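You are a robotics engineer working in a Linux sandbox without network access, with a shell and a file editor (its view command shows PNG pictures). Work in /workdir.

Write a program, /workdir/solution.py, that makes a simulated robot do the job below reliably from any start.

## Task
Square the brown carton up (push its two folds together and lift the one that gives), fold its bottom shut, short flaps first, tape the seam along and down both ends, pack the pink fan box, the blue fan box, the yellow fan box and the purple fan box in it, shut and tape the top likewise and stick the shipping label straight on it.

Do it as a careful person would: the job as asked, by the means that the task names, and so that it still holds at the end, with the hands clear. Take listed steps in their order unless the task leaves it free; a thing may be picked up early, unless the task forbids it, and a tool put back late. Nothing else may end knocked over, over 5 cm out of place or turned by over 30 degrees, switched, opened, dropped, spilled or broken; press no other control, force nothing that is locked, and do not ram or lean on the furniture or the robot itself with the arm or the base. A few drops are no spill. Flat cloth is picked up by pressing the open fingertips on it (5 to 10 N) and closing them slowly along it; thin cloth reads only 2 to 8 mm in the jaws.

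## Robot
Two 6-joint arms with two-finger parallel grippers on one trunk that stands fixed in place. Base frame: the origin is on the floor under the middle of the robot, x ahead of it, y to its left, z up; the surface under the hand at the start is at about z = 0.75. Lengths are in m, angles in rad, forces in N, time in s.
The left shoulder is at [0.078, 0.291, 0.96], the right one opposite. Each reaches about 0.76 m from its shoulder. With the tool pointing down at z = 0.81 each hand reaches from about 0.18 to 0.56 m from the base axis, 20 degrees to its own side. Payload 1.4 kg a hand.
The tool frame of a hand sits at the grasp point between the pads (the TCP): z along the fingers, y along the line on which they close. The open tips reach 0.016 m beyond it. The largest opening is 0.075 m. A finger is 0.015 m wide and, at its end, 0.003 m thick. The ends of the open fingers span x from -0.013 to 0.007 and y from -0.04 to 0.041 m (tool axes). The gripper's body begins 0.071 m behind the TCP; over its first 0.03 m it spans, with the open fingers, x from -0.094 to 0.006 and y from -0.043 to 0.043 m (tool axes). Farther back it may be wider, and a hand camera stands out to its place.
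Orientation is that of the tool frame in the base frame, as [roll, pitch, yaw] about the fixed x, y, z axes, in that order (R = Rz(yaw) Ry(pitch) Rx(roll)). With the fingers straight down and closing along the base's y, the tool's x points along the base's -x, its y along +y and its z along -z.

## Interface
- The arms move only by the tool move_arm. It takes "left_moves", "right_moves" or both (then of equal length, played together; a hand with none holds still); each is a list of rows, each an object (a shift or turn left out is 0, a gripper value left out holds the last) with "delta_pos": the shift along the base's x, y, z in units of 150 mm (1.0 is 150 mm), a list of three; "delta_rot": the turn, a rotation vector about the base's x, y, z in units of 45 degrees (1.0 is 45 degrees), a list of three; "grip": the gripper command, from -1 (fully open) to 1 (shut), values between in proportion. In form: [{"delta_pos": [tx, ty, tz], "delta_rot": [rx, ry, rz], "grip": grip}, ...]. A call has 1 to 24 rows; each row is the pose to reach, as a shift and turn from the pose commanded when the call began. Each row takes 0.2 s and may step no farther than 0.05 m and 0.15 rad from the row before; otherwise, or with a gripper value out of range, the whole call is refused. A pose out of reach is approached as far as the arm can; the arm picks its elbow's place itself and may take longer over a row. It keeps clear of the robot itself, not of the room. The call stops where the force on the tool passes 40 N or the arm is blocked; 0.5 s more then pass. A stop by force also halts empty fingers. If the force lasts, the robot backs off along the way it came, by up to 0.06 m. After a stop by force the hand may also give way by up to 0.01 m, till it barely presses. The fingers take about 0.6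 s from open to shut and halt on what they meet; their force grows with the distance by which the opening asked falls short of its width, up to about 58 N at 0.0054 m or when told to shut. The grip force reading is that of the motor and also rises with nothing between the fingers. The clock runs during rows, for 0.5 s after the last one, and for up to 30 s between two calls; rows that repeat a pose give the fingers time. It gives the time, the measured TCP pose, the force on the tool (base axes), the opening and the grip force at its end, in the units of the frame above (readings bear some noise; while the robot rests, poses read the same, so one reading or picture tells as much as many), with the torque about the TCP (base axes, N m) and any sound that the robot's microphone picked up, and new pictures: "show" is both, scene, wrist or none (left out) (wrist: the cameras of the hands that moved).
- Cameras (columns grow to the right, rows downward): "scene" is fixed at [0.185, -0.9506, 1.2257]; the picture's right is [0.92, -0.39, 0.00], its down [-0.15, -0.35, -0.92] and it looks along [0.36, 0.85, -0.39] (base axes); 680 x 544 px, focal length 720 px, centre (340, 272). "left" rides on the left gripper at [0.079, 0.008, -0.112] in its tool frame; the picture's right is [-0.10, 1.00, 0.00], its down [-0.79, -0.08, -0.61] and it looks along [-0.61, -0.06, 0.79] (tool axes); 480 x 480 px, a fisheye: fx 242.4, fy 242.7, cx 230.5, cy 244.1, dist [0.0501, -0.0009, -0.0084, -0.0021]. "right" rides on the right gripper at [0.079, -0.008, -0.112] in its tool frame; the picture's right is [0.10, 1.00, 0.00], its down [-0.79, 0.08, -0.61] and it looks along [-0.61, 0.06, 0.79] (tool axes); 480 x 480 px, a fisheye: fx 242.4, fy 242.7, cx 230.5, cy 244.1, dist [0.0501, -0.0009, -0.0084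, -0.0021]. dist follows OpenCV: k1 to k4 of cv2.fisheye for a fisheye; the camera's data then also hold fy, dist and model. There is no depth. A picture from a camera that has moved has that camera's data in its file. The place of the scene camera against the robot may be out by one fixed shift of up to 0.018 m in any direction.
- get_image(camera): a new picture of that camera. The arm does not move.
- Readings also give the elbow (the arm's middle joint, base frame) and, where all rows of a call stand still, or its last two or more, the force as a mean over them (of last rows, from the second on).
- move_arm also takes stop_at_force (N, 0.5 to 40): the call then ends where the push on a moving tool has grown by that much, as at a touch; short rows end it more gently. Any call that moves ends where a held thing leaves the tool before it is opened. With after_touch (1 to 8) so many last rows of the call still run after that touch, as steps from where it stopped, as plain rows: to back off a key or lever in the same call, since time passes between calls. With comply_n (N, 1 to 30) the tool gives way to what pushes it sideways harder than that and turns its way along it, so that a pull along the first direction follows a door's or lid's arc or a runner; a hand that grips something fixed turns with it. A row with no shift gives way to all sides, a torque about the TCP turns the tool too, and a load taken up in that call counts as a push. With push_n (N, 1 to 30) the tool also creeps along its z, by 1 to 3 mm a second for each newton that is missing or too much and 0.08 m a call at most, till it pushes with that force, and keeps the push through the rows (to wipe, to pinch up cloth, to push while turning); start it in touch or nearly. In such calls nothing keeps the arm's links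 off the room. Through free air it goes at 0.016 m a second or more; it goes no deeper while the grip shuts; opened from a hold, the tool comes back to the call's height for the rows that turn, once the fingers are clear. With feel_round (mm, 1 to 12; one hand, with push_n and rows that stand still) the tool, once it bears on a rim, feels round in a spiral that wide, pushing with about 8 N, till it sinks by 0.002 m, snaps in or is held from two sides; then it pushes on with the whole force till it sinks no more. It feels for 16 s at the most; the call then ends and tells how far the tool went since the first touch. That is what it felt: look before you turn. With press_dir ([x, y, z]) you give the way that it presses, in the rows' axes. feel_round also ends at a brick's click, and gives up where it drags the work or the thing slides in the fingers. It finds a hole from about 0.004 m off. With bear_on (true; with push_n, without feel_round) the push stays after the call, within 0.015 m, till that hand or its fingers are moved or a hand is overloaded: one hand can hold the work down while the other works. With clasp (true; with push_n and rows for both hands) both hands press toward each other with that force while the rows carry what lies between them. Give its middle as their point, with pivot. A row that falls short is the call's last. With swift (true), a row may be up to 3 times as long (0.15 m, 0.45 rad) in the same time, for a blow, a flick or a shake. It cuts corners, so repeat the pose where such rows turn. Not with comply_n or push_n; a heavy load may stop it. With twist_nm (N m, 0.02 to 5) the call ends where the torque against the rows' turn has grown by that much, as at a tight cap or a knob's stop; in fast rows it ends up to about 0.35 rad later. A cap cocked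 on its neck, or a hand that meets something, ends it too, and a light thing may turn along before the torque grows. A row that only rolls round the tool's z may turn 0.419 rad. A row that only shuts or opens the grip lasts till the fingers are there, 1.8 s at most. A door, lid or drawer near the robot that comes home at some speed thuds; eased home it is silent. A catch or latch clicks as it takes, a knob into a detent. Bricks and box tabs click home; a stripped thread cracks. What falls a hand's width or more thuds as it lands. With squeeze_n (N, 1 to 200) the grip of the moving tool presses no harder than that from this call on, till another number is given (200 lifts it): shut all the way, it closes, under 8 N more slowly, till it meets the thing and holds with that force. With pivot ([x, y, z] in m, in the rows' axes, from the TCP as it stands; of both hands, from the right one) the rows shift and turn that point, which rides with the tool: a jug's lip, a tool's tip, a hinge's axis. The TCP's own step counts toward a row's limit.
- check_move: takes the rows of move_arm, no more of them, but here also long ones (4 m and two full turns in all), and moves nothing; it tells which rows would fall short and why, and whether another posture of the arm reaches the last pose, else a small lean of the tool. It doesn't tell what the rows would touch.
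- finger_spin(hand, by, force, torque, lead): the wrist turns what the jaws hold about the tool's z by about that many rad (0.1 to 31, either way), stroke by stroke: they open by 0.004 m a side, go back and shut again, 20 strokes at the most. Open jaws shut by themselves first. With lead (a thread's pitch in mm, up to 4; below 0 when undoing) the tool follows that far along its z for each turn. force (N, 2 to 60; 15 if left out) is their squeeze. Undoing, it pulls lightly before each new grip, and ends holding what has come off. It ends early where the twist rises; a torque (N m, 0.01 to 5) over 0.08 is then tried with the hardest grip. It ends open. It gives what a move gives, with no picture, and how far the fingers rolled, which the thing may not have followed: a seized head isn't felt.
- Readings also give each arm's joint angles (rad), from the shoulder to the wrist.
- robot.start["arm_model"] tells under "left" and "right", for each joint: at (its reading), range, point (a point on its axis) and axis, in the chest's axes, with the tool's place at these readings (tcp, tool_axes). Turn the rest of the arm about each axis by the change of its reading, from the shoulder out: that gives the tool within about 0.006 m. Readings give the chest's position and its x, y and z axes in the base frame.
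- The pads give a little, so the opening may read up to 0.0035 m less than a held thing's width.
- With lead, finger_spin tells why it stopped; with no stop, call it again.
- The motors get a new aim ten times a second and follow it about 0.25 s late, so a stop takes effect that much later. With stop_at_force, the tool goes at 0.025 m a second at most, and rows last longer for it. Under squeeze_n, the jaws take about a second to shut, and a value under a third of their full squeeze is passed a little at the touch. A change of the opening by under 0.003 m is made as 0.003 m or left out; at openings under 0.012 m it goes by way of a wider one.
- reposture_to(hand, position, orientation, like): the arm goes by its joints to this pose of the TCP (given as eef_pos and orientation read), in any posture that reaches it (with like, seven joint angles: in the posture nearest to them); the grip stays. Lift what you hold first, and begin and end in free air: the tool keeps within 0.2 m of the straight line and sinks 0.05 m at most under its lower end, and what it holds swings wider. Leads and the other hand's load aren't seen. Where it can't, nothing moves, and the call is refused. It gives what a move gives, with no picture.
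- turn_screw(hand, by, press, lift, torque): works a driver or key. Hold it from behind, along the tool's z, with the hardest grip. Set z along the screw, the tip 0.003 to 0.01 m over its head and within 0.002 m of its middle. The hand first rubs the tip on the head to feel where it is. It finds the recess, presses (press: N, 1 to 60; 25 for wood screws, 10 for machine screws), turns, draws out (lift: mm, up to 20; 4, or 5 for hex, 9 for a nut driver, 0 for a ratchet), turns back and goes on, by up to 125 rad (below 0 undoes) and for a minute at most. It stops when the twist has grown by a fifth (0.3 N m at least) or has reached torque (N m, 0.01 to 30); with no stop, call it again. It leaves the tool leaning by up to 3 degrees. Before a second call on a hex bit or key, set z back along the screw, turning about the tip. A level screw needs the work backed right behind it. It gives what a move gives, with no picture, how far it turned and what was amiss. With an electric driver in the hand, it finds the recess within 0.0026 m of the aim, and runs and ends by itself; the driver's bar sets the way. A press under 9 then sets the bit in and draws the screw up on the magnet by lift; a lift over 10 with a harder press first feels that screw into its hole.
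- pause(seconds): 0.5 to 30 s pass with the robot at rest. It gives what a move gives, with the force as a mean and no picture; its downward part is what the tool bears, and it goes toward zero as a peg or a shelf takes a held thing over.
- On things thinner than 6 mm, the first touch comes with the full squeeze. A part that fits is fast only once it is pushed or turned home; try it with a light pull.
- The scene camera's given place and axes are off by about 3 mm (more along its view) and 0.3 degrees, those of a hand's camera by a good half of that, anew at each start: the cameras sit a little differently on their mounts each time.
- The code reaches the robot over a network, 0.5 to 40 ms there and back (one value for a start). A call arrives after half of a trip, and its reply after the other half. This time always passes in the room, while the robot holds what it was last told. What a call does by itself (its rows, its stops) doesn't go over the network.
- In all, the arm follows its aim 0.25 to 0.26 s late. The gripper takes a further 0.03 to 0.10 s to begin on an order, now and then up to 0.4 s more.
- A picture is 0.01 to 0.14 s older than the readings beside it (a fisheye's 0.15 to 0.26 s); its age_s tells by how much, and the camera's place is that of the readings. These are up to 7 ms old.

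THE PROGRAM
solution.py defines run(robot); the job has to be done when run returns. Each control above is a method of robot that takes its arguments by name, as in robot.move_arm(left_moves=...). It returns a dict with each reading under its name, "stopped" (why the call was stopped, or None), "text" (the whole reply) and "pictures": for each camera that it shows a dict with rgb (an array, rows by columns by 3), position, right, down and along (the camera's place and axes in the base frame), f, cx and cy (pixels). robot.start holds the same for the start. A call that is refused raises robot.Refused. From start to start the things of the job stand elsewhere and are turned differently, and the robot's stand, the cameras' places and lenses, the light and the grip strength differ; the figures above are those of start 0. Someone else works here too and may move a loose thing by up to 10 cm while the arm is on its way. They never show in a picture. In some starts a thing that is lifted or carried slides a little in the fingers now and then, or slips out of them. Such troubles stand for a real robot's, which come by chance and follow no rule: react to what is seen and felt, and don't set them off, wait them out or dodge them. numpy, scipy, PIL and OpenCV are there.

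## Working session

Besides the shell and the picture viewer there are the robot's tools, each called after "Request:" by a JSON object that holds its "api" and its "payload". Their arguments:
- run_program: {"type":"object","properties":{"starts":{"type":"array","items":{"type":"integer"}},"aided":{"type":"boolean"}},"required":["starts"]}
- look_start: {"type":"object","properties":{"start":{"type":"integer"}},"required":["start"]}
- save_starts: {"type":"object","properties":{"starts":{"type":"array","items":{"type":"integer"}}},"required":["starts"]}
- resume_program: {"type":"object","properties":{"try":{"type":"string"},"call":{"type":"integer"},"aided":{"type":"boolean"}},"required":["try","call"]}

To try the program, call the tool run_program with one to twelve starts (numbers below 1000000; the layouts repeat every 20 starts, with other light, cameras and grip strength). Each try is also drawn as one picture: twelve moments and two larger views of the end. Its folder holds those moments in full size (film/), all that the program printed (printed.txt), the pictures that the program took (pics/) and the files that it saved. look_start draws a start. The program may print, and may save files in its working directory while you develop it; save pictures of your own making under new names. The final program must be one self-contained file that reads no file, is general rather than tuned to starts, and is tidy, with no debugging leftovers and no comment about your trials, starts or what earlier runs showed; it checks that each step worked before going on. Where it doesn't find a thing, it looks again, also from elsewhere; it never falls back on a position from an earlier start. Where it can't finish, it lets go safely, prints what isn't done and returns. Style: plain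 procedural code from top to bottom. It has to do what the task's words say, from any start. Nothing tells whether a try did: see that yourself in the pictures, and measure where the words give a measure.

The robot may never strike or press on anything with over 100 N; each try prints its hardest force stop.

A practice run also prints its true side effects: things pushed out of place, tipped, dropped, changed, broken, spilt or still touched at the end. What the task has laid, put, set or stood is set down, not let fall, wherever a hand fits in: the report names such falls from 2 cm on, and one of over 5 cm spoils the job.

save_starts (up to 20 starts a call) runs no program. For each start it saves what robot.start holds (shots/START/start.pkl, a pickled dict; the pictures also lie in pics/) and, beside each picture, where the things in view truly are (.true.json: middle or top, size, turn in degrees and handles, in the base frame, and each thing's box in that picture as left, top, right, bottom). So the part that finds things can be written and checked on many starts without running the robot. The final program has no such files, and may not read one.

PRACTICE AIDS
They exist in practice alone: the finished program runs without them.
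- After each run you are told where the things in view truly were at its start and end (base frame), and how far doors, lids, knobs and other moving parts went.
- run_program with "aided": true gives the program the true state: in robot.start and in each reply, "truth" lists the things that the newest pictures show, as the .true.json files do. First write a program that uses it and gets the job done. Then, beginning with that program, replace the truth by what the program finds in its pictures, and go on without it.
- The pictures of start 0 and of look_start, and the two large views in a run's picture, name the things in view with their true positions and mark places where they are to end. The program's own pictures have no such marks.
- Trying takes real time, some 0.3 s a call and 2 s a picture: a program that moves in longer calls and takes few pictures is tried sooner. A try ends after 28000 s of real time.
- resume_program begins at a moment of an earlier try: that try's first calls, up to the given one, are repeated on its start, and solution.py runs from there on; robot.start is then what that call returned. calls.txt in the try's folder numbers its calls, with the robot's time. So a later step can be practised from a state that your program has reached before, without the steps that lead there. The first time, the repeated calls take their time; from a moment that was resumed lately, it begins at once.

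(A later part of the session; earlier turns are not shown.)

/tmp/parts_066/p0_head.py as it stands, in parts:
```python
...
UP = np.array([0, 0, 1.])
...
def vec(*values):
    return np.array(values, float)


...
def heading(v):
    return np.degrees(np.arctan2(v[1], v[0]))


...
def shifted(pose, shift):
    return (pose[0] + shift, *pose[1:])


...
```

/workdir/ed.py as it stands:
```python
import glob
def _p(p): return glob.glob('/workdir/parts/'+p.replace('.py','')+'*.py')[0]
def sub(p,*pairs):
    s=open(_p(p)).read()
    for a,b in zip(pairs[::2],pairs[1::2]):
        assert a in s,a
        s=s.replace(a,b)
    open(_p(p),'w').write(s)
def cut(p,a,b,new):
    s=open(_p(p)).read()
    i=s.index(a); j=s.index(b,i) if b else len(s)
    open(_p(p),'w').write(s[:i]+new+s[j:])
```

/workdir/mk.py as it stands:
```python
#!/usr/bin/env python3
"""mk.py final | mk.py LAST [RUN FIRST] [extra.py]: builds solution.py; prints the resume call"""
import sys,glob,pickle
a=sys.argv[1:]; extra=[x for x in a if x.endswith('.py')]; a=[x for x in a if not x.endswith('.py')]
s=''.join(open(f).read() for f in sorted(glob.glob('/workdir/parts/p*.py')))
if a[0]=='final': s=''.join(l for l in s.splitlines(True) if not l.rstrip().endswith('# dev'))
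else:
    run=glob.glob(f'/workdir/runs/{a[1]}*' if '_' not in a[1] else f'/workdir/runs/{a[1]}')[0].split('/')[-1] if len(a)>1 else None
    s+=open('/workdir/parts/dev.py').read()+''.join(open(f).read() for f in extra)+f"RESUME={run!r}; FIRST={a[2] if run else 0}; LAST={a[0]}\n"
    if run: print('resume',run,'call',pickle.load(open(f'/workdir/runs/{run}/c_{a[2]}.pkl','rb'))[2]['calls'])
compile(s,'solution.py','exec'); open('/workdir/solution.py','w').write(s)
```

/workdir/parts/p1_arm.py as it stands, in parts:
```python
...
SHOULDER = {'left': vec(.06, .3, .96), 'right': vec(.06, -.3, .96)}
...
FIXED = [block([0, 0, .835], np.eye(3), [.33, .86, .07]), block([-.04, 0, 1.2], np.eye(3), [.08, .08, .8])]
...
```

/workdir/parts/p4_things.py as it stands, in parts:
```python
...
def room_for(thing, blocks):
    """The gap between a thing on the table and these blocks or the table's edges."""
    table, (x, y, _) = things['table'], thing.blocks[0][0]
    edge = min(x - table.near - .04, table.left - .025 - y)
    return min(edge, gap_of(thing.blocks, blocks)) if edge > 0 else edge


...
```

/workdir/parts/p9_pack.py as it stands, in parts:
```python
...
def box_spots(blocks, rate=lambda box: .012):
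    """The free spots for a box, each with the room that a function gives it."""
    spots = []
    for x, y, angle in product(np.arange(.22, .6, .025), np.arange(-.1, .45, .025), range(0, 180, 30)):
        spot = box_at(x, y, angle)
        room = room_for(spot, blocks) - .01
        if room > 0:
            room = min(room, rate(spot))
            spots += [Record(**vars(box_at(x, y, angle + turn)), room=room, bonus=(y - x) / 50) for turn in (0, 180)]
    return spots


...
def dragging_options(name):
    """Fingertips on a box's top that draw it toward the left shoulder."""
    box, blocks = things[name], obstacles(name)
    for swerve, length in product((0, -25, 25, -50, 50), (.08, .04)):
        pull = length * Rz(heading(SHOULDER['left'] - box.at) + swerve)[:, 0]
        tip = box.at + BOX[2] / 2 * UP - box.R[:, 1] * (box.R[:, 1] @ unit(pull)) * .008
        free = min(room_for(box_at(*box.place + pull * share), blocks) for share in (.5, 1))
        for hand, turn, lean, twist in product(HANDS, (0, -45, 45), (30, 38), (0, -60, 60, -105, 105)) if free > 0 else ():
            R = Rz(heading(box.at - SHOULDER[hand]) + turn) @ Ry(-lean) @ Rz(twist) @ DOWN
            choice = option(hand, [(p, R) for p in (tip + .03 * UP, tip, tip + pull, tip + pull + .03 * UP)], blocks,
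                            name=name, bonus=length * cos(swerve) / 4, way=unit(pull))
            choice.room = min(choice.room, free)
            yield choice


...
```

View /workdir/pics/a.png

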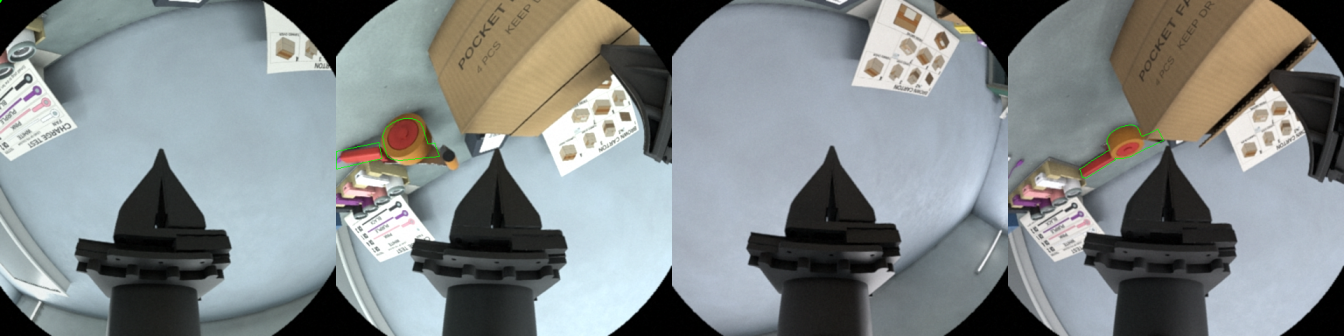

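```bash
cd /workdir; cat > e1.py <<'E'
from ed import *
sub('p9_pack',"room = room_for(spot, blocks) - .01","room = room_for(spot, blocks + [shifted(FIXED[0], -.05 * UP)]) - .01",
'draw it toward the left shoulder.','draw it toward the free room on the left.',
"heading(SHOULDER['left'] - box.at)","heading(vec(.28, .23, 0) - box.at)")
E
python3 e1.py; grep -n "down\|TROUB\|drag\|==\|work" runs/066_start119/dev.txt | cut -c1-150 | head -40; cat scan.sh; cat mock.py | head -80
```

```text
1:#0 == 0 survey t=0
2:#49 == 1 make_room t=127
3:#49 work 40,-16,38 -25,74,-82,73,18
6:#62 down pink 220,100,30 -4,-5,3 -1,0,0
18:#110 down yellow 445,100,0 -2,2,1 -2,-3,-2
20:#116 == 2 square_up t=238
61:#201 == 3 ready_table t=386
62:#203 == 4 stand_up t=394
71:#222 == 5 short_bottom t=431
94:#266 == 6 fold_long_flaps t=514
114:#292 == 7 seal t=550
139:#333 down gun 266,-562,11 7,-3,7 0,-0,-3
146:#354 TROUBLE failed to tape the left end of the seam seal:1806 check_tape:1790
192:#436 down gun 282,-576,17 0,-1,1 0,-0,-3
198:#456 == 8 flip t=880
224:#516 == 9 splay_near_flap t=1018
236:#543 == 10 pack_boxes t=1062
239:#560 down yellow 470,100,0 -1,0,4 1,-0,-1
241:#564 TROUBLE there is no room to reach the pink box pack_boxes:2003 pack:1984 shift_box:1914
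243:#580 TROUBLE there is no room to reach the pink box pack_boxes:2003 pack:1984 shift_box:1914
245:#596 TROUBLE there is no room to reach the pink box pack_boxes:2003 pack:1984 shift_box:1914
#!/bin/bash
export SOL=/tmp/sol_a.py OMP_NUM_THREADS=1 OPENBLAS_NUM_THREADS=1
python3 dry.py "$(cat mock.py)" $1 > /tmp/dry_$1.txt 2>&1
echo $1 $(grep -h "SQ\|work " /tmp/dry_$1.txt | cut -d' ' -f2-) drags $(grep -c drag /tmp/dry_$1.txt) clasps $(grep clasp /tmp/dry_$1.txt | cut -d' ' -f3) $(tail -2 /tmp/dry_$1.txt | sed 's/FAIL Stuck there is no//; s/:[0-9]*//g; s/best_of//'| cut -c1-130)
def carton_shows(**k):
    c=things['carton']; look_around(corners_of(block(c.at,c.R,[.18,.25,.2])),60); return True
def raise_fold(h):
    f=things['carton']; P=ranked(p for p in pairings(*[squaring_options(f,hand,obstacles('carton')) for hand in HANDS]) if abs(p.left.x-p.right.x)<.02); say('SQ',I(best_of(P,'square').room,1000))
    things['carton']=on_table(carton_at(NONE,np.eye(3)),*(f.at+f.R@[0,.086,0])[:2],f.R@Ry(-90)); return True
carry0=carry_carton
def carry_carton(p):
    global span; span=lambda:np.linalg.norm(p.left.poses[1][0]-p.right.poses[1][0]); return carry0(p)
find_again=lambda n,h:things[n]
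holds=lambda h,l:True
settle=lambda *h:0
note=lag=lambda *a:0
snap=lambda *h:[]
behind=lambda h:0

for n in BOXES: DEV.T[n+' fan box']={'centre':[0,0,0]}
top0=top_height
def top_height(): top0(); return .15
drag0=drag
def drag(c):
    global STIFFNESS; s=STIFFNESS; STIFFNESS=s*1e4; drag0(c); STIFFNESS=s

see_label=lambda *a:0

def check_tape(): see_carton()
r0['heard']=None
roll0=roll
def roll(*a): roll0(*a); link.heard='rip'
fold0=fold
def fold(**k): fold0(**{h:[(p,R,f*1e-3) for p,R,f in w] for h,w in k.items()})
```

```bash
cd /workdir; echo "lean_on_gun=lambda e:e" >> mock.py; ./mk.py 14; cp solution.py /tmp/sol_a.py; seq 0 19 | timeout 570 xargs -P2 -n1 ./scan.sh; grep TROUBLE /tmp/dry_*.txt | cut -c1-160
```

```text
0 work 40,-16,38 -23,67,52,118,38 SQ 8 drags 1 clasps 19 29 9 9 13 #461 END t=1075
1 work 40,-16,38 -16,6,105,70,21 SQ 11 drags 2 clasps 29 28 9 19 14 15 #473 END t=1096
3 work 39,-8,42 12,90,63,-24,-29 SQ 7 drags 0 clasps 9 26 13 9 16 #468 END t=1057
2 work 37,-16,32 -20,55,182,237,77 SQ 11 drags 1 clasps 21 30 12 11 13 28 #472 END t=1071
4 work 40,-16,38 -10,24,180,101,-15 SQ 29 drags 2 clasps 39 8 8 18 #455 END t=1046
5 work 42,-16,40 37,102,175,59,70 SQ 33 drags 4 clasps 28 8 8 29 #451 END t=1054
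7 work 40,-16,38 -5,109,135,63,45 SQ 31 drags 1 clasps 29 8 9 9 #453 END t=1035
6 work 38,-16,35 13,92,69,108,-27 SQ 18 drags 0 clasps 23 31 12 13 12 9 #456 END t=1034
8 work 40,-16,38 23,92,198,188,65 SQ 16 drags 0 clasps 18 19 6 2 9 8 #455 END t=1044
9 work 40,-16,38 64,26,115,237,-17 SQ 10 drags 0 clasps 15 36 9 15 14 18 #471 END t=1077
10 work 40,-16,38 19,39,104,141,40 SQ 25 drags 2 clasps 36 8 6 2 19 #451 END t=1030
11 work 40,-16,38 12,145,187,145,-19 SQ 8 drags 0 clasps 10 29 9 8 18 #449 END t=1042
12 work 40,-16,38 22,43,-75,72,24 SQ 13 drags 0 clasps 24 27 9 9 18 #452 END t=1063
13 work 40,-16,38 -20,81,-3,103,36 SQ 22 drags 1 clasps 30 29 9 8 18 #453 END t=1060
14 work 42,-16,40 4,89,146,65,-3 SQ 15 drags 3 clasps 32 7 11 17 #454 END t=1034
15 work 42,-16,40 -14,90,174,106,-16 SQ 30 drags 2 clasps 30 14 8 30 #452 END t=1045
17 work 40,-16,38 21,146,143,17,-26 SQ 18 drags 1 clasps 37 8 9 18 18 #461 END t=1063
16 work 37,-16,32 71,49,-12,77,-7 SQ 9 drags 0 clasps 14 9 12 14 4 16 10 1 14 #488 END t=1093
18 work 42,-16,40 30,127,26,102,8 SQ 30 drags 0 clasps 34 14 8 30 #431 END t=984
```

```bash
cd /workdir; ./scan.sh 19; grep "down\|drag\|TROU" /tmp/dry_19.txt | cut -c1-100
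```

```text
19 work 40,-16,38 -23,73,-81,73,19 SQ 11 drags 0 clasps 28 29 9 9 15 #450 END t=1046
#55 down pink 445,100,0 1,-1,2 0,0,-0
#66 down yellow 545,-0,90 1,1,3 0,-0,-1
#169 down gun 269,-561,11 15,-5,16 0,-0,-1
#241 down pink 245,75,270 1,-0,1 0,0,-0
#266 down blue 270,125,60 1,-1,1 0,0,-0
#290 down yellow 245,150,90 1,-1,1 0,0,-0
#318 down purple 270,125,60 1,-1,1 0,0,-0
#410 down gun 269,-561,11 15,-5,16 0,-0,-1
```

Request:
{"api": "run_program", "payload": {"starts": [127,128,130,133,134,136,137,139], "aided": true}}

```text
start 127: the program ran to its end; ended at 1846 s after 960 calls; force stops 0; side effects: none; picture: runs/068_start127/film.png
truly, at the start (base frame, m): brown carton middle [0.376, -0.057, 0.752], turned -81.0 degrees; pink fan box middle [0.394, 0.149, 0.77], turned 171.0 degrees; brown carton inside top [0.331, -0.064, 0.838], turned -81.0 degrees; blue fan box middle [0.352, 0.269, 0.77], turned 172.0 degrees; yellow fan box middle [0.578, 0.167, 0.77], turned -1.0 degrees; purple fan box middle [0.614, -0.008, 0.77], turned -91.0 degrees; shipping label middle [0.702, -0.299, 0.825], turned -86.0 degrees; brown carton back bottom flap middle [0.309, -0.239, 0.762], turned to 0.0 degrees (shut 90.0, open 0.0); brown carton front bottom flap middle [0.283, -0.072, 0.752], turned to 0.0 degrees (shut 90.0, open 0.0); brown carton left bottom flap middle [0.281, -0.036, 0.759], turned to 0.0 degrees (shut 90.0, open 0.0); brown carton back wall middle [0.401, -0.225, 0.762], turned to 178.0 degrees (shut 90.0, open 0.0); brown carton right bottom flap middle [0.318, -0.274, 0.755], turned to -0.0 degrees (shut 90.0, open 0.0); brown carton left wall middle [0.37, -0.023, 0.759], turned to 2.0 degrees (shut 90.0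, open 0.0); brown carton right wall middle [0.407, -0.26, 0.755], turned to 2.0 degrees (shut 90.0, open 0.0); brown carton back top flap middle [0.494, -0.211, 0.762], turned to 0.0 degrees (shut 90.0, open 0.0); brown carton front top flap middle [0.468, -0.043, 0.752], turned to 0.0 degrees (shut 90.0, open 0.0)
truly, at the end (base frame, m): brown carton middle [0.368, -0.261, 0.802], turned 129.0 degrees; shipping label middle [0.702, -0.299, 0.825], turned -86.0 degrees; brown carton right top flap middle [0.386, -0.142, 0.849], turned to 90.0 degrees (shut 90.0, open 0.0); brown carton back top flap middle [0.466, -0.175, 0.853], turned to 90.2 degrees (shut 90.0, open 0.0); brown carton front top flap middle [0.402, -0.234, 0.853], turned to 90.2 degrees (shut 90.0, open 0.0); brown carton right wall middle [0.358, -0.109, 0.802], turned to 87.7 degrees (shut 90.0, open 0.0); brown carton left top flap middle [0.482, -0.267, 0.849], turned to 89.9 degrees (shut 90.0, open 0.0); brown carton back wall middle [0.5, -0.148, 0.802], turned to 92.3 degrees (shut 90.0, open 0.0); brown carton left wall middle [0.51, -0.3, 0.802], turned to 87.7 degrees (shut 90.0, open 0.0); brown carton front bottom flap middle [0.402, -0.234, 0.752], turned to 90.0 degrees (shut 90.0, open 0.0); red tape gun middle [0.293, -0.462, 0.779], turned 32.0 degrees; label feeder middle [0.728, -0.298, 0.787], turned -86.0 degrees; carton leaflet middle [0.814, 0.01, 0.883], turned -90.0 degrees
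truly, parts that move: brown carton back bottom flap turns from 90 (shut) to 0 (open) degrees: 0 at the start, 0 to 90.4 on the way, 90 at the end; brown carton front bottom flap turns from 90 (shut) to 0 (open) degrees: 0 at the start, 0 to 90.3 on the way, 90 at the end; brown carton left bottom flap turns from 90 (shut) to 0 (open) degrees: 0 at the start, 0 to 148.2 on the way, 89.7 at the end; brown carton back wall turns from 90 (shut) to 0 (open) degrees: 178 at the start, 45 to 178 on the way, 92.3 at the end; brown carton right bottom flap turns from 90 (shut) to 0 (open) degrees: -0 at the start, -0 to 159.4 on the way, 89.7 at the end; brown carton left wall turns from 90 (shut) to 0 (open) degrees: 2 at the start, 2 to 135 on the way, 87.7 at the end; brown carton right wall turns from 90 (shut) to 0 (open) degrees: 2 at the start, 2 to 135 on the way, 87.7 at the end; brown carton back top flap turns from 90 (shut) to 0 (open) degrees: 0 at the start, -1 to 90.3 on the way, 90.2 at the end
Trouble: failed to tape the left end of the carton
Trouble: failed to tape the left end of the carton
Trouble: failed to tape the left end of the carton

start 128: the program ran to its end; ended at 1700 s after 850 calls; force stops 0; side effects: none; picture: runs/068_start128/film.png
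truly, at the start (base frame, m): brown carton middle [0.349, -0.012, 0.752], turned -78.0 degrees; pink fan box middle [0.429, 0.197, 0.77], turned -18.0 degrees; brown carton inside top [0.305, -0.022, 0.838], turned -78.0 degrees; blue fan box middle [0.363, 0.296, 0.77], turned -176.0 degrees; yellow fan box middle [0.627, 0.143, 0.77], turned -168.0 degrees; purple fan box middle [0.585, 0.262, 0.77], turned 5.0 degrees; shipping label middle [0.737, -0.292, 0.825], turned -122.0 degrees; brown carton back bottom flap middle [0.293, -0.198, 0.762], turned to 0.0 degrees (shut 90.0, open 0.0); brown carton back wall middle [0.385, -0.178, 0.762], turned to 178.0 degrees (shut 90.0, open 0.0); brown carton front bottom flap middle [0.257, -0.032, 0.752], turned to 0.0 degrees (shut 90.0, open 0.0); brown carton left bottom flap middle [0.254, 0.003, 0.759], turned to 0.0 degrees (shut 90.0, open 0.0); brown carton left wall middle [0.342, 0.022, 0.759], turned to 2.0 degrees (shut 90.0, open 0.0); brown carton right bottom flap middle [0.305, -0.231, 0.755], turned to -0.0 degrees (shut 90.0, open 0.0); brown carton right wall middle [0.393, -0.213, 0.755], turned to 2.0 degrees (shut 90.0, open 0.0); brown carton back top flap middle [0.477, -0.158, 0.762], turned to 0.0 degrees (shut 90.0, open 0.0); brown carton front top flap middle [0.441, 0.008, 0.752], turned to 0.0 degrees (shut 90.0, open 0.0)
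truly, at the end (base frame, m): brown carton middle [0.329, -0.227, 0.802], turned 128.0 degrees; brown carton inside top [0.398, -0.174, 0.758], turned 128.0 degrees; shipping label middle [0.423, -0.149, 0.855], turned -143.0 degrees; brown carton front top flap middle [0.364, -0.201, 0.853], turned to 90.0 degrees (shut 90.0, open 0.0); red tape gun middle [0.47, -0.473, 0.779], turned 2.0 degrees; brown carton left top flap middle [0.443, -0.235, 0.849], turned to 89.8 degrees (shut 90.0, open 0.0); small pink plug middle [0.325, -0.664, 0.754], turned 0.0 degrees; small black plug middle [0.369, -0.664, 0.754], turned 0.0 degrees; brown carton left wall middle [0.471, -0.268, 0.802], turned to 87.7 degrees (shut 90.0, open 0.0); small white plug middle [0.413, -0.664, 0.754], turned 0.0 degrees; brown carton front bottom flap middle [0.364, -0.201, 0.752], turned to 90.0 degrees (shut 90.0, open 0.0); small purple plug middle [0.457, -0.664, 0.754], turned 0.0 degrees; brown carton back top flap middle [0.429, -0.142, 0.853], turned to 90.1 degrees (shut 90.0, open 0.0); brown carton right top flap middle [0.349, -0.108, 0.849], turned to 90.4 degrees (shut 90.0, open 0.0); brown carton right wall middle [0.322, -0.075, 0.802], turned to 87.7 degrees (shut 90.0, open 0.0); brown carton back wall middle [0.463, -0.116, 0.802], turned to 92.3 degrees (shut 90.0, open 0.0)
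truly, parts that move: brown carton back bottom flap turns from 90 (shut) to 0 (open) degrees: 0 at the start, -3 to 90.5 on the way, 90 at the end; brown carton back wall turns from 90 (shut) to 0 (open) degrees: 178 at the start, 45 to 178 on the way, 92.3 at the end; brown carton front bottom flap turns from 90 (shut) to 0 (open) degrees: 0 at the start, -3.1 to 90.3 on the way, 90 at the end; brown carton left bottom flap turns from 90 (shut) to 0 (open) degrees: 0 at the start, 0 to 149.4 on the way, 89.7 at the end; brown carton left wall turns from 90 (shut) to 0 (open) degrees: 2 at the start, 2 to 135 on the way, 87.7 at the end; brown carton right bottom flap turns from 90 (shut) to 0 (open) degrees: -0 at the start, -0 to 161.4 on the way, 89.7 at the end; brown carton right wall turns from 90 (shut) to 0 (open) degrees: 2 at the start, 2 to 135 on the way, 87.7 at the end; brown carton back top flap turns from 90 (shut) to 0 (open) degrees: 0 at the start, -1.1 to 90.3 on the way, 90.1 at the end
Trouble: failed to tape the left end of the carton

start 130: the program ran to its end; ended at 1524 s after 747 calls; force stops 0; side effects: none; picture: runs/068_start130/film.png
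truly, at the start (base frame, m): brown carton middle [0.421, -0.031, 0.752], turned -96.0 degrees; pink fan box middle [0.337, 0.195, 0.77], turned 4.0 degrees; brown carton inside top [0.376, -0.027, 0.838], turned -96.0 degrees; blue fan box middle [0.51, 0.236, 0.77], turned 23.0 degrees; yellow fan box middle [0.634, 0.054, 0.77], turned -28.0 degrees; purple fan box middle [0.65, 0.192, 0.77], turned 79.0 degrees; shipping label middle [0.716, -0.307, 0.825], turned -120.0 degrees; brown carton back bottom flap middle [0.31, -0.191, 0.762], turned to 0.0 degrees (shut 90.0, open 0.0); brown carton front bottom flap middle [0.327, -0.022, 0.752], turned to 0.0 degrees (shut 90.0, open 0.0); brown carton left bottom flap middle [0.335, 0.013, 0.759], turned to 0.0 degrees (shut 90.0, open 0.0); brown carton back wall middle [0.404, -0.2, 0.762], turned to 178.0 degrees (shut 90.0, open 0.0); brown carton left wall middle [0.424, 0.004, 0.759], turned to 2.0 degrees (shut 90.0, open 0.0); brown carton back top flap middle [0.497, -0.209, 0.762], turned to 0.0 degrees (shut 90.0, open 0.0); brown carton front top flap middle [0.514, -0.04, 0.752], turned to 0.0 degrees (shut 90.0, open 0.0); brown carton left top flap middle [0.514, -0.005, 0.759], turned to 0.0 degrees (shut 90.0, open 0.0); red tape gun middle [0.473, -0.44, 0.779], turned -2.0 degrees
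truly, at the end (base frame, m): brown carton middle [0.321, -0.217, 0.802], turned 127.0 degrees; brown carton inside top [0.39, -0.164, 0.758], turned 127.0 degrees; shipping label middle [0.352, -0.19, 0.855], turned -143.0 degrees; brown carton front top flap middle [0.355, -0.19, 0.853], turned to 90.1 degrees (shut 90.0, open 0.0); brown carton left top flap middle [0.434, -0.225, 0.849], turned to 89.9 degrees (shut 90.0, open 0.0); red tape gun middle [0.473, -0.439, 0.779], turned -1.0 degrees; small pink plug middle [0.325, -0.664, 0.754], turned 0.0 degrees; brown carton left wall middle [0.462, -0.258, 0.802], turned to 87.7 degrees (shut 90.0, open 0.0); small black plug middle [0.369, -0.664, 0.754], turned 0.0 degrees; small white plug middle [0.413, -0.664, 0.754], turned 0.0 degrees; brown carton front bottom flap middle [0.355, -0.19, 0.752], turned to 90.0 degrees (shut 90.0, open 0.0); small purple plug middle [0.457, -0.664, 0.754], turned 0.0 degrees; brown carton back top flap middle [0.42, -0.132, 0.853], turned to 90.0 degrees (shut 90.0, open 0.0); brown carton right top flap middle [0.341, -0.098, 0.849], turned to 90.3 degrees (shut 90.0, open 0.0); brown carton back bottom flap middle [0.42, -0.132, 0.752], turned to 90.0 degrees (shut 90.0, open 0.0); brown carton right wall middle [0.314, -0.065, 0.802], turned to 87.7 degrees (shut 90.0, open 0.0)
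truly, parts that move: brown carton back bottom flap turns from 90 (shut) to 0 (open) degrees: 0 at the start, -1.7 to 90.4 on the way, 90 at the end; brown carton front bottom flap turns from 90 (shut) to 0 (open) degrees: 0 at the start, -1.6 to 90.3 on the way, 90 at the end; brown carton left bottom flap turns from 90 (shut) to 0 (open) degrees: 0 at the start, 0 to 148.9 on the way, 89.7 at the end; brown carton back wall turns from 90 (shut) to 0 (open) degrees: 178 at the start, 45.2 to 178 on the way, 92.3 at the end; brown carton left wall turns from 90 (shut) to 0 (open) degrees: 2 at the start, 2 to 134.8 on the way, 87.7 at the end; brown carton back top flap turns from 90 (shut) to 0 (open) degrees: 0 at the start, -0.8 to 90.3 on the way, 90 at the end; brown carton front top flap turns from 90 (shut) to 0 (open) degrees: 0 at the start, -109.2 to 90.3 on the way, 90.1 at the end; brown carton left top flap turns from 90 (shut) to 0 (open) degrees: 0 at the start, 0 to 97.6 on the way, 89.9 at the end

start 133: the program ran to its end; ended at 1624 s after 809 calls; force stops 0; side effects: none; picture: runs/068_start133/film.png
truly, at the start (base frame, m): brown carton middle [0.343, -0.151, 0.752], turned -102.0 degrees; pink fan box middle [0.369, 0.045, 0.77], turned -9.0 degrees; brown carton inside top [0.299, -0.142, 0.838], turned -102.0 degrees; blue fan box middle [0.404, 0.144, 0.77], turned -7.0 degrees; yellow fan box middle [0.589, -0.082, 0.77], turned -64.0 degrees; purple fan box middle [0.556, 0.098, 0.77], turned 167.0 degrees; shipping label middle [0.64, -0.422, 0.825], turned -95.0 degrees; brown carton front bottom flap middle [0.251, -0.132, 0.752], turned to 0.0 degrees (shut 90.0, open 0.0); brown carton left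 bottom flap middle [0.262, -0.098, 0.759], turned to 0.0 degrees (shut 90.0, open 0.0); brown carton left wall middle [0.35, -0.116, 0.759], turned to 2.0 degrees (shut 90.0, open 0.0); brown carton back bottom flap middle [0.216, -0.298, 0.762], turned to 0.0 degrees (shut 90.0, open 0.0); brown carton back wall middle [0.308, -0.317, 0.762], turned to 178.0 degrees (shut 90.0, open 0.0); brown carton left top flap middle [0.438, -0.135, 0.759], turned to 0.0 degrees (shut 90.0, open 0.0); brown carton front top flap middle [0.435, -0.17, 0.752], turned to 0.0 degrees (shut 90.0, open 0.0); brown carton right bottom flap middle [0.213, -0.333, 0.755], turned to -0.0 degrees (shut 90.0, open 0.0); brown carton right wall middle [0.301, -0.352, 0.755], turned to 2.0 degrees (shut 90.0, open 0.0)
truly, at the end (base frame, m): brown carton middle [0.357, -0.242, 0.802], turned 132.0 degrees; shipping label middle [0.449, -0.156, 0.855], turned -137.0 degrees; red tape gun middle [0.405, -0.543, 0.779], turned 0.0 degrees; brown carton front top flap middle [0.389, -0.214, 0.853], turned to 90.1 degrees (shut 90.0, open 0.0); brown carton left top flap middle [0.471, -0.242, 0.849], turned to 89.8 degrees (shut 90.0, open 0.0); brown carton left wall middle [0.501, -0.273, 0.802], turned to 87.8 degrees (shut 90.0, open 0.0); brown carton front bottom flap middle [0.389, -0.214, 0.752], turned to 90.0 degrees (shut 90.0, open 0.0); brown carton right top flap middle [0.368, -0.123, 0.849], turned to 89.8 degrees (shut 90.0, open 0.0); brown carton back top flap middle [0.45, -0.151, 0.853], turned to 90.1 degrees (shut 90.0, open 0.0); brown carton right wall middle [0.338, -0.091, 0.802], turned to 87.8 degrees (shut 90.0, open 0.0); brown carton back wall middle [0.482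, -0.122, 0.802], turned to 92.2 degrees (shut 90.0, open 0.0); small pink plug middle [0.275, -0.814, 0.754], turned 0.0 degrees; small black plug middle [0.319, -0.814, 0.754], turned 0.0 degrees; label feeder middle [0.666, -0.425, 0.787], turned -95.0 degrees; small white plug middle [0.363, -0.814, 0.754], turned 0.0 degrees
truly, parts that move: brown carton front bottom flap turns from 90 (shut) to 0 (open) degrees: 0 at the start, -1.8 to 90.3 on the way, 90 at the end; brown carton left bottom flap turns from 90 (shut) to 0 (open) degrees: 0 at the start, 0 to 148 on the way, 89.7 at the end; brown carton left wall turns from 90 (shut) to 0 (open) degrees: 2 at the start, 2 to 135 on the way, 87.8 at the end; brown carton back bottom flap turns from 90 (shut) to 0 (open) degrees: 0 at the start, -1.9 to 90.5 on the way, 90 at the end; brown carton back wall turns from 90 (shut) to 0 (open) degrees: 178 at the start, 45 to 178 on the way, 92.2 at the end; brown carton left top flap turns from 90 (shut) to 0 (open) degrees: 0 at the start, 0 to 97.6 on the way, 89.8 at the end; brown carton front top flap turns from 90 (shut) to 0 (open) degrees: 0 at the start, -106.3 to 90.3 on the way, 90.1 at the end; brown carton right bottom flap turns from 90 (shut) to 0 (open) degrees: -0 at the start, -0 to 165.7 on the way, 89.7 at the end

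start 134: the program ran to its end; ended at 1846 s after 964 calls; force stops 0; side effects: none; picture: runs/068_start134/film.png
truly, at the start (base frame, m): brown carton middle [0.472, -0.019, 0.752], turned -83.0 degrees; pink fan box middle [0.435, 0.195, 0.77], turned 2.0 degrees; brown carton inside top [0.428, -0.024, 0.838], turned -83.0 degrees; blue fan box middle [0.435, 0.285, 0.77], turned -3.0 degrees; yellow fan box middle [0.69, 0.085, 0.77], turned -109.0 degrees; purple fan box middle [0.594, 0.232, 0.77], turned 20.0 degrees; shipping label middle [0.73, -0.28, 0.825], turned -90.0 degrees; brown carton front bottom flap middle [0.379, -0.03, 0.752], turned to 0.0 degrees (shut 90.0, open 0.0); brown carton left bottom flap middle [0.378, 0.006, 0.759], turned to 0.0 degrees (shut 90.0, open 0.0); brown carton back bottom flap middle [0.399, -0.198, 0.762], turned to 0.0 degrees (shut 90.0, open 0.0); brown carton left wall middle [0.468, 0.016, 0.759], turned to 2.0 degrees (shut 90.0, open 0.0); brown carton right bottom flap middle [0.407, -0.233, 0.755], turned to -0.0 degrees (shut 90.0, open 0.0); brown carton back wall middle [0.492, -0.187, 0.762], turned to 178.0 degrees (shut 90.0, open 0.0); brown carton left top flap middle [0.557, 0.027, 0.759], turned to 0.0 degrees (shut 90.0, open 0.0); brown carton right wall middle [0.496, -0.222, 0.755], turned to 2.0 degrees (shut 90.0, open 0.0); brown carton front top flap middle [0.565, -0.007, 0.752], turned to 0.0 degrees (shut 90.0, open 0.0)
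truly, at the end (base frame, m): brown carton middle [0.362, -0.227, 0.802], turned 130.0 degrees; shipping label middle [0.73, -0.28, 0.825], turned -90.0 degrees; brown carton front top flap middle [0.394, -0.199, 0.853], turned to 90.2 degrees (shut 90.0, open 0.0); brown carton left top flap middle [0.477, -0.23, 0.849], turned to 89.9 degrees (shut 90.0, open 0.0); brown carton back top flap middle [0.458, -0.139, 0.853], turned to 90.2 degrees (shut 90.0, open 0.0); brown carton right top flap middle [0.376, -0.108, 0.849], turned to 89.9 degrees (shut 90.0, open 0.0); brown carton left wall middle [0.505, -0.262, 0.802], turned to 88.5 degrees (shut 90.0, open 0.0); brown carton back wall middle [0.491, -0.111, 0.802], turned to 91.5 degrees (shut 90.0, open 0.0); brown carton front bottom flap middle [0.394, -0.199, 0.752], turned to 90.0 degrees (shut 90.0, open 0.0); brown carton right wall middle [0.347, -0.076, 0.802], turned to 88.5 degrees (shut 90.0, open 0.0); red tape gun middle [0.334, -0.443, 0.779], turned 32.0 degrees; label feeder middle [0.756, -0.28, 0.787], turned -90.0 degrees
truly, parts that move: brown carton front bottom flap turns from 90 (shut) to 0 (open) degrees: 0 at the start, 0 to 90.5 on the way, 90 at the end; brown carton left bottom flap turns from 90 (shut) to 0 (open) degrees: 0 at the start, 0 to 144.2 on the way, 89.7 at the end; brown carton back bottom flap turns from 90 (shut) to 0 (open) degrees: 0 at the start, 0 to 90.7 on the way, 90 at the end; brown carton left wall turns from 90 (shut) to 0 (open) degrees: 2 at the start, 2 to 133.9 on the way, 88.5 at the end; brown carton right bottom flap turns from 90 (shut) to 0 (open) degrees: -0 at the start, -0 to 166 on the way, 89.7 at the end; brown carton back wall turns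 from 90 (shut) to 0 (open) degrees: 178 at the start, 46.1 to 178 on the way, 91.5 at the end; brown carton left top flap turns from 90 (shut) to 0 (open) degrees: 0 at the start, 0 to 97.5 on the way, 89.9 at the end; brown carton right wall turns from 90 (shut) to 0 (open) degrees: 2 at the start, 2 to 133.9 on the way, 88.5 at the end
Trouble: failed to tape the left end of the carton
Trouble: failed to tape the left end of the carton
Trouble: failed to tape the left end of the carton

start 136: the program ran to its end; ended at 703 s after 368 calls; force stops 0; side effects: none; picture: runs/068_start136/film.png
truly, at the start (base frame, m): brown carton middle [0.392, -0.031, 0.752], turned -96.0 degrees; pink fan box middle [0.234, 0.123, 0.77], turned 5.0 degrees; brown carton inside top [0.348, -0.026, 0.838], turned -96.0 degrees; blue fan box middle [0.281, 0.212, 0.77], turned 10.0 degrees; yellow fan box middle [0.47, 0.161, 0.77], turned -6.0 degrees; purple fan box middle [0.513, 0.243, 0.77], turned -8.0 degrees; shipping label middle [0.605, -0.374, 0.825], turned -66.0 degrees; brown carton front bottom flap middle [0.299, -0.021, 0.752], turned to 0.0 degrees (shut 90.0, open 0.0); brown carton back bottom flap middle [0.281, -0.19, 0.762], turned to 0.0 degrees (shut 90.0, open 0.0); brown carton back wall middle [0.375, -0.2, 0.762], turned to 178.0 degrees (shut 90.0, open 0.0); brown carton left bottom flap middle [0.306, 0.014, 0.759], turned to 0.0 degrees (shut 90.0, open 0.0); brown carton left wall middle [0.396, 0.004, 0.759], turned to 2.0 degrees (shut 90.0, open 0.0); brown carton front top flap middle [0.485, -0.04, 0.752], turned to 0.0 degrees (shut 90.0, open 0.0); brown carton back top flap middle [0.468, -0.209, 0.762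], turned to 0.0 degrees (shut 90.0, open 0.0); brown carton left top flap middle [0.485, -0.005, 0.759], turned to 0.0 degrees (shut 90.0, open 0.0); carton leaflet middle [0.671, -0.037, 0.883], turned -95.0 degrees
truly, at the end (base frame, m): brown carton middle [0.362, 0.012, 0.886], turned -89.0 degrees; pink fan box middle [0.23, 0.143, 0.77], turned 19.0 degrees; blue fan box middle [0.281, 0.212, 0.77], turned 10.0 degrees; yellow fan box middle [0.471, 0.164, 0.77], turned -3.0 degrees; purple fan box middle [0.513, 0.243, 0.77], turned -8.0 degrees; shipping label middle [0.605, -0.374, 0.825], turned -66.0 degrees; brown carton front bottom flap middle [0.396, 0.012, 0.963], turned to 53.2 degrees (shut 90.0, open 0.0); brown carton left bottom flap middle [0.448, 0.091, 0.934], turned to 89.5 degrees (shut 90.0, open 0.0); brown carton back bottom flap middle [0.504, 0.012, 0.967], turned to 46.0 degrees (shut 90.0, open 0.0); brown carton right bottom flap middle [0.45, -0.067, 0.926], turned to 99.0 degrees (shut 90.0, open 0.0); brown carton right wall middle [0.45, -0.11, 0.886], turned to 89.5 degrees (shut 90.0, open 0.0); brown carton left wall middle [0.447, 0.134, 0.886], turned to 89.5 degrees (shut 90.0, open 0.0); brown carton back wall middle [0.535, 0.012, 0.886], turned to 90.5 degrees (shut 90.0, open 0.0); brown carton right top flap middle [0.45, -0.11, 0.797], turned to -0.0 degrees (shut 90.0, open 0.0); brown carton front top flap middle [0.362, 0.012, 0.793], turned to 0.9 degrees (shut 90.0, open 0.0); brown carton left top flap middle [0.447, 0.133, 0.797], turned to 0.3 degrees (shut 90.0, open 0.0)
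truly, parts that move: brown carton front bottom flap turns from 90 (shut) to 0 (open) degrees: 0 at the start, 0 to 90.5 on the way, 53.2 at the end; brown carton back bottom flap turns from 90 (shut) to 0 (open) degrees: 0 at the start, -0.9 to 90.6 on the way, 46 at the end; brown carton back wall turns from 90 (shut) to 0 (open) degrees: 178 at the start, 45 to 178 on the way, 90.5 at the end; brown carton left bottom flap turns from 90 (shut) to 0 (open) degrees: 0 at the start, 0 to 148.5 on the way, 89.5 at the end; brown carton left wall turns from 90 (shut) to 0 (open) degrees: 2 at the start, 2 to 135 on the way, 89.5 at the end; brown carton front top flap turns from 90 (shut) to 0 (open) degrees: 0 at the start, -1.5 to 4.8 on the way, 0.9 at the end; brown carton back top flap turns from 90 (shut) to 0 (open) degrees: 0 at the start, -2.4 to 3.8 on the way, -0.5 at the end; brown carton left top flap turns from 90 (shut) to 0 (open) degrees: 0 at the start, 0 to 0.3 on the way, 0.3 at the end
Trouble: there is no room to move the gun
Trouble: there is no room to move the gun
Trouble: there is no room to move the gun

start 137: the program ran to its end; ended at 1781 s after 893 calls; force stops 0; side effects: none; picture: runs/068_start137/film.png
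truly, at the start (base frame, m): brown carton middle [0.421, -0.143, 0.752], turned -82.0 degrees; pink fan box middle [0.435, 0.083, 0.77], turned -5.0 degrees; brown carton inside top [0.377, -0.15, 0.838], turned -82.0 degrees; blue fan box middle [0.376, 0.214, 0.77], turned -5.0 degrees; yellow fan box middle [0.582, 0.151, 0.77], turned 157.0 degrees; purple fan box middle [0.635, -0.125, 0.77], turned -67.0 degrees; shipping label middle [0.713, -0.403, 0.825], turned -116.0 degrees; brown carton front bottom flap middle [0.328, -0.156, 0.752], turned to 0.0 degrees (shut 90.0, open 0.0); brown carton left bottom flap middle [0.327, -0.121, 0.759], turned to 0.0 degrees (shut 90.0, open 0.0); brown carton back bottom flap middle [0.352, -0.325, 0.762], turned to 0.0 degrees (shut 90.0, open 0.0); brown carton left wall middle [0.416, -0.108, 0.759], turned to 2.0 degrees (shut 90.0, open 0.0); brown carton back wall middle [0.445, -0.311, 0.762], turned to 178.0 degrees (shut 90.0, open 0.0); brown carton right bottom flap middle [0.361, -0.359, 0.755], turned to -0.0 degrees (shut 90.0, open 0.0); brown carton right wall middle [0.45, -0.346, 0.755], turned to 2.0 degrees (shut 90.0, open 0.0); brown carton front top flap middle [0.514, -0.13, 0.752], turned to 0.0 degrees (shut 90.0, open 0.0); brown carton left top flap middle [0.505, -0.096, 0.759], turned to 0.0 degrees (shut 90.0, open 0.0)
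truly, at the end (base frame, m): brown carton middle [0.34, -0.22, 0.802], turned 130.0 degrees; brown carton inside top [0.406, -0.163, 0.758], turned 130.0 degrees; shipping label middle [0.434, -0.13, 0.855], turned -139.0 degrees; red tape gun middle [0.441, -0.548, 0.779], turned 26.0 degrees; brown carton front top flap middle [0.373, -0.192, 0.853], turned to 90.0 degrees (shut 90.0, open 0.0); brown carton left top flap middle [0.454, -0.222, 0.849], turned to 89.8 degrees (shut 90.0, open 0.0); brown carton left wall middle [0.483, -0.254, 0.802], turned to 87.7 degrees (shut 90.0, open 0.0); brown carton front bottom flap middle [0.373, -0.192, 0.752], turned to 90.0 degrees (shut 90.0, open 0.0); brown carton back top flap middle [0.435, -0.13, 0.853], turned to 90.0 degrees (shut 90.0, open 0.0); brown carton right top flap middle [0.354, -0.1, 0.848], turned to 91.2 degrees (shut 90.0, open 0.0); small pink plug middle [0.325, -0.764, 0.754], turned 0.0 degrees; small black plug middle [0.369, -0.764, 0.754], turned 0.0 degrees; small white plug middle [0.413, -0.764, 0.754], turned 0.0 degrees; brown carton right wall middle [0.325, -0.068, 0.802], turned to 87.7 degrees (shut 90.0, open 0.0); small purple plug middle [0.457, -0.764, 0.754], turned 0.0 degrees; brown carton back wall middle [0.468, -0.102, 0.802], turned to 92.3 degrees (shut 90.0, open 0.0)
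truly, parts that move: brown carton front bottom flap turns from 90 (shut) to 0 (open) degrees: 0 at the start, -3.3 to 90.4 on the way, 90 at the end; brown carton left bottom flap turns from 90 (shut) to 0 (open) degrees: 0 at the start, 0 to 148.4 on the way, 89.7 at the end; brown carton back bottom flap turns from 90 (shut) to 0 (open) degrees: 0 at the start, -3.5 to 90.5 on the way, 90 at the end; brown carton left wall turns from 90 (shut) to 0 (open) degrees: 2 at the start, 2 to 135 on the way, 87.7 at the end; brown carton back wall turns from 90 (shut) to 0 (open) degrees: 178 at the start, 45 to 178 on the way, 92.3 at the end; brown carton right bottom flap turns from 90 (shut) to 0 (open) degrees: -0 at the start, -0 to 160.4 on the way, 89.7 at the end; brown carton right wall turns from 90 (shut) to 0 (open) degrees: 2 at the start, 2 to 135 on the way, 87.7 at the end; brown carton front top flap turns from 90 (shut) to 0 (open) degrees: 0 at the start, -108.7 to 90.3 on the way, 90 at the end
Trouble: failed to tape the left end of the carton

start 139: the program ran to its end; ended at 1551 s after 755 calls; force stops 0; side effects: none; picture: runs/068_start139/film.png
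truly, at the start (base frame, m): pink fan box middle [0.282, 0.074, 0.77], turned 167.0 degrees; brown carton inside top [0.28, -0.095, 0.838], turned -90.0 degrees; blue fan box middle [0.254, 0.203, 0.77], turned 163.0 degrees; yellow fan box middle [0.529, -0.123, 0.77], turned 62.0 degrees; purple fan box middle [0.445, 0.185, 0.77], turned 3.0 degrees; shipping label middle [0.58, -0.38, 0.825], turned -90.0 degrees; brown carton left bottom flap middle [0.235, -0.06, 0.759], turned to 0.0 degrees (shut 90.0, open 0.0); brown carton left wall middle [0.325, -0.06, 0.759], turned to 2.0 degrees (shut 90.0, open 0.0); brown carton front bottom flap middle [0.231, -0.095, 0.752], turned to 0.0 degrees (shut 90.0, open 0.0); brown carton back wall middle [0.325, -0.265, 0.762], turned to 178.0 degrees (shut 90.0, open 0.0); brown carton left top flap middle [0.415, -0.06, 0.759], turned to 0.0 degrees (shut 90.0, open 0.0); brown carton back bottom flap middle [0.231, -0.265, 0.762], turned to 0.0 degrees (shut 90.0, open 0.0); brown carton right wall middle [0.325, -0.3, 0.755], turned to 2.0 degrees (shut 90.0, open 0.0); brown carton front top flap middle [0.419, -0.095, 0.752], turned to 0.0 degrees (shut 90.0, open 0.0); brown carton back top flap middle [0.419, -0.265, 0.762], turned to 0.0 degrees (shut 90.0, open 0.0); brown carton right bottom flap middle [0.235, -0.3, 0.755], turned to -0.0 degrees (shut 90.0, open 0.0)
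truly, at the end (base frame, m): brown carton middle [0.352, -0.239, 0.802], turned 132.0 degrees; shipping label middle [0.445, -0.15, 0.855], turned -138.0 degrees; red tape gun middle [0.359, -0.528, 0.779], turned 12.0 degrees; brown carton front top flap middle [0.384, -0.21, 0.853], turned to 89.9 degrees (shut 90.0, open 0.0); brown carton left top flap middle [0.466, -0.239, 0.849], turned to 89.7 degrees (shut 90.0, open 0.0); brown carton left wall middle [0.496, -0.27, 0.802], turned to 87.7 degrees (shut 90.0, open 0.0); brown carton front bottom flap middle [0.384, -0.21, 0.752], turned to 90.0 degrees (shut 90.0, open 0.0); brown carton right top flap middle [0.364, -0.119, 0.849], turned to 90.1 degrees (shut 90.0, open 0.0); brown carton back top flap middle [0.445, -0.148, 0.853], turned to 90.0 degrees (shut 90.0, open 0.0); small black plug middle [0.269, -0.764, 0.754], turned 0.0 degrees; small white plug middle [0.313, -0.764, 0.754], turned 0.0 degrees; label feeder middle [0.606, -0.38, 0.787], turned -90.0 degrees; small pink plug middle [0.225, -0.764, 0.754], turned 0.0 degrees; small purple plug middle [0.357, -0.764, 0.754], turned 0.0 degrees; brown carton right wall middle [0.334, -0.088, 0.802], turned to 87.7 degrees (shut 90.0, open 0.0); brown carton back wall middle [0.478, -0.119, 0.802], turned to 92.3 degrees (shut 90.0, open 0.0)
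truly, parts that move: brown carton left bottom flap turns from 90 (shut) to 0 (open) degrees: 0 at the start, 0 to 148.7 on the way, 89.8 at the end; brown carton left wall turns from 90 (shut) to 0 (open) degrees: 2 at the start, 2 to 135 on the way, 87.7 at the end; brown carton front bottom flap turns from 90 (shut) to 0 (open) degrees: 0 at the start, -0.1 to 90.3 on the way, 90 at the end; brown carton back wall turns from 90 (shut) to 0 (open) degrees: 178 at the start, 45 to 178 on the way, 92.3 at the end; brown carton left top flap turns from 90 (shut) to 0 (open) degrees: 0 at the start, 0 to 97.4 on the way, 89.7 at the end; brown carton back bottom flap turns from 90 (shut) to 0 (open) degrees: 0 at the start, 0 to 90.5 on the way, 90 at the end; brown carton right wall turns from 90 (shut) to 0 (open) degrees: 2 at the start, 2 to 135 on the way, 87.7 at the end; brown carton front top flap turns from 90 (shut) to 0 (open) degrees: 0 at the start, -107.7 to 90.3 on the way, 89.9 at the end
```

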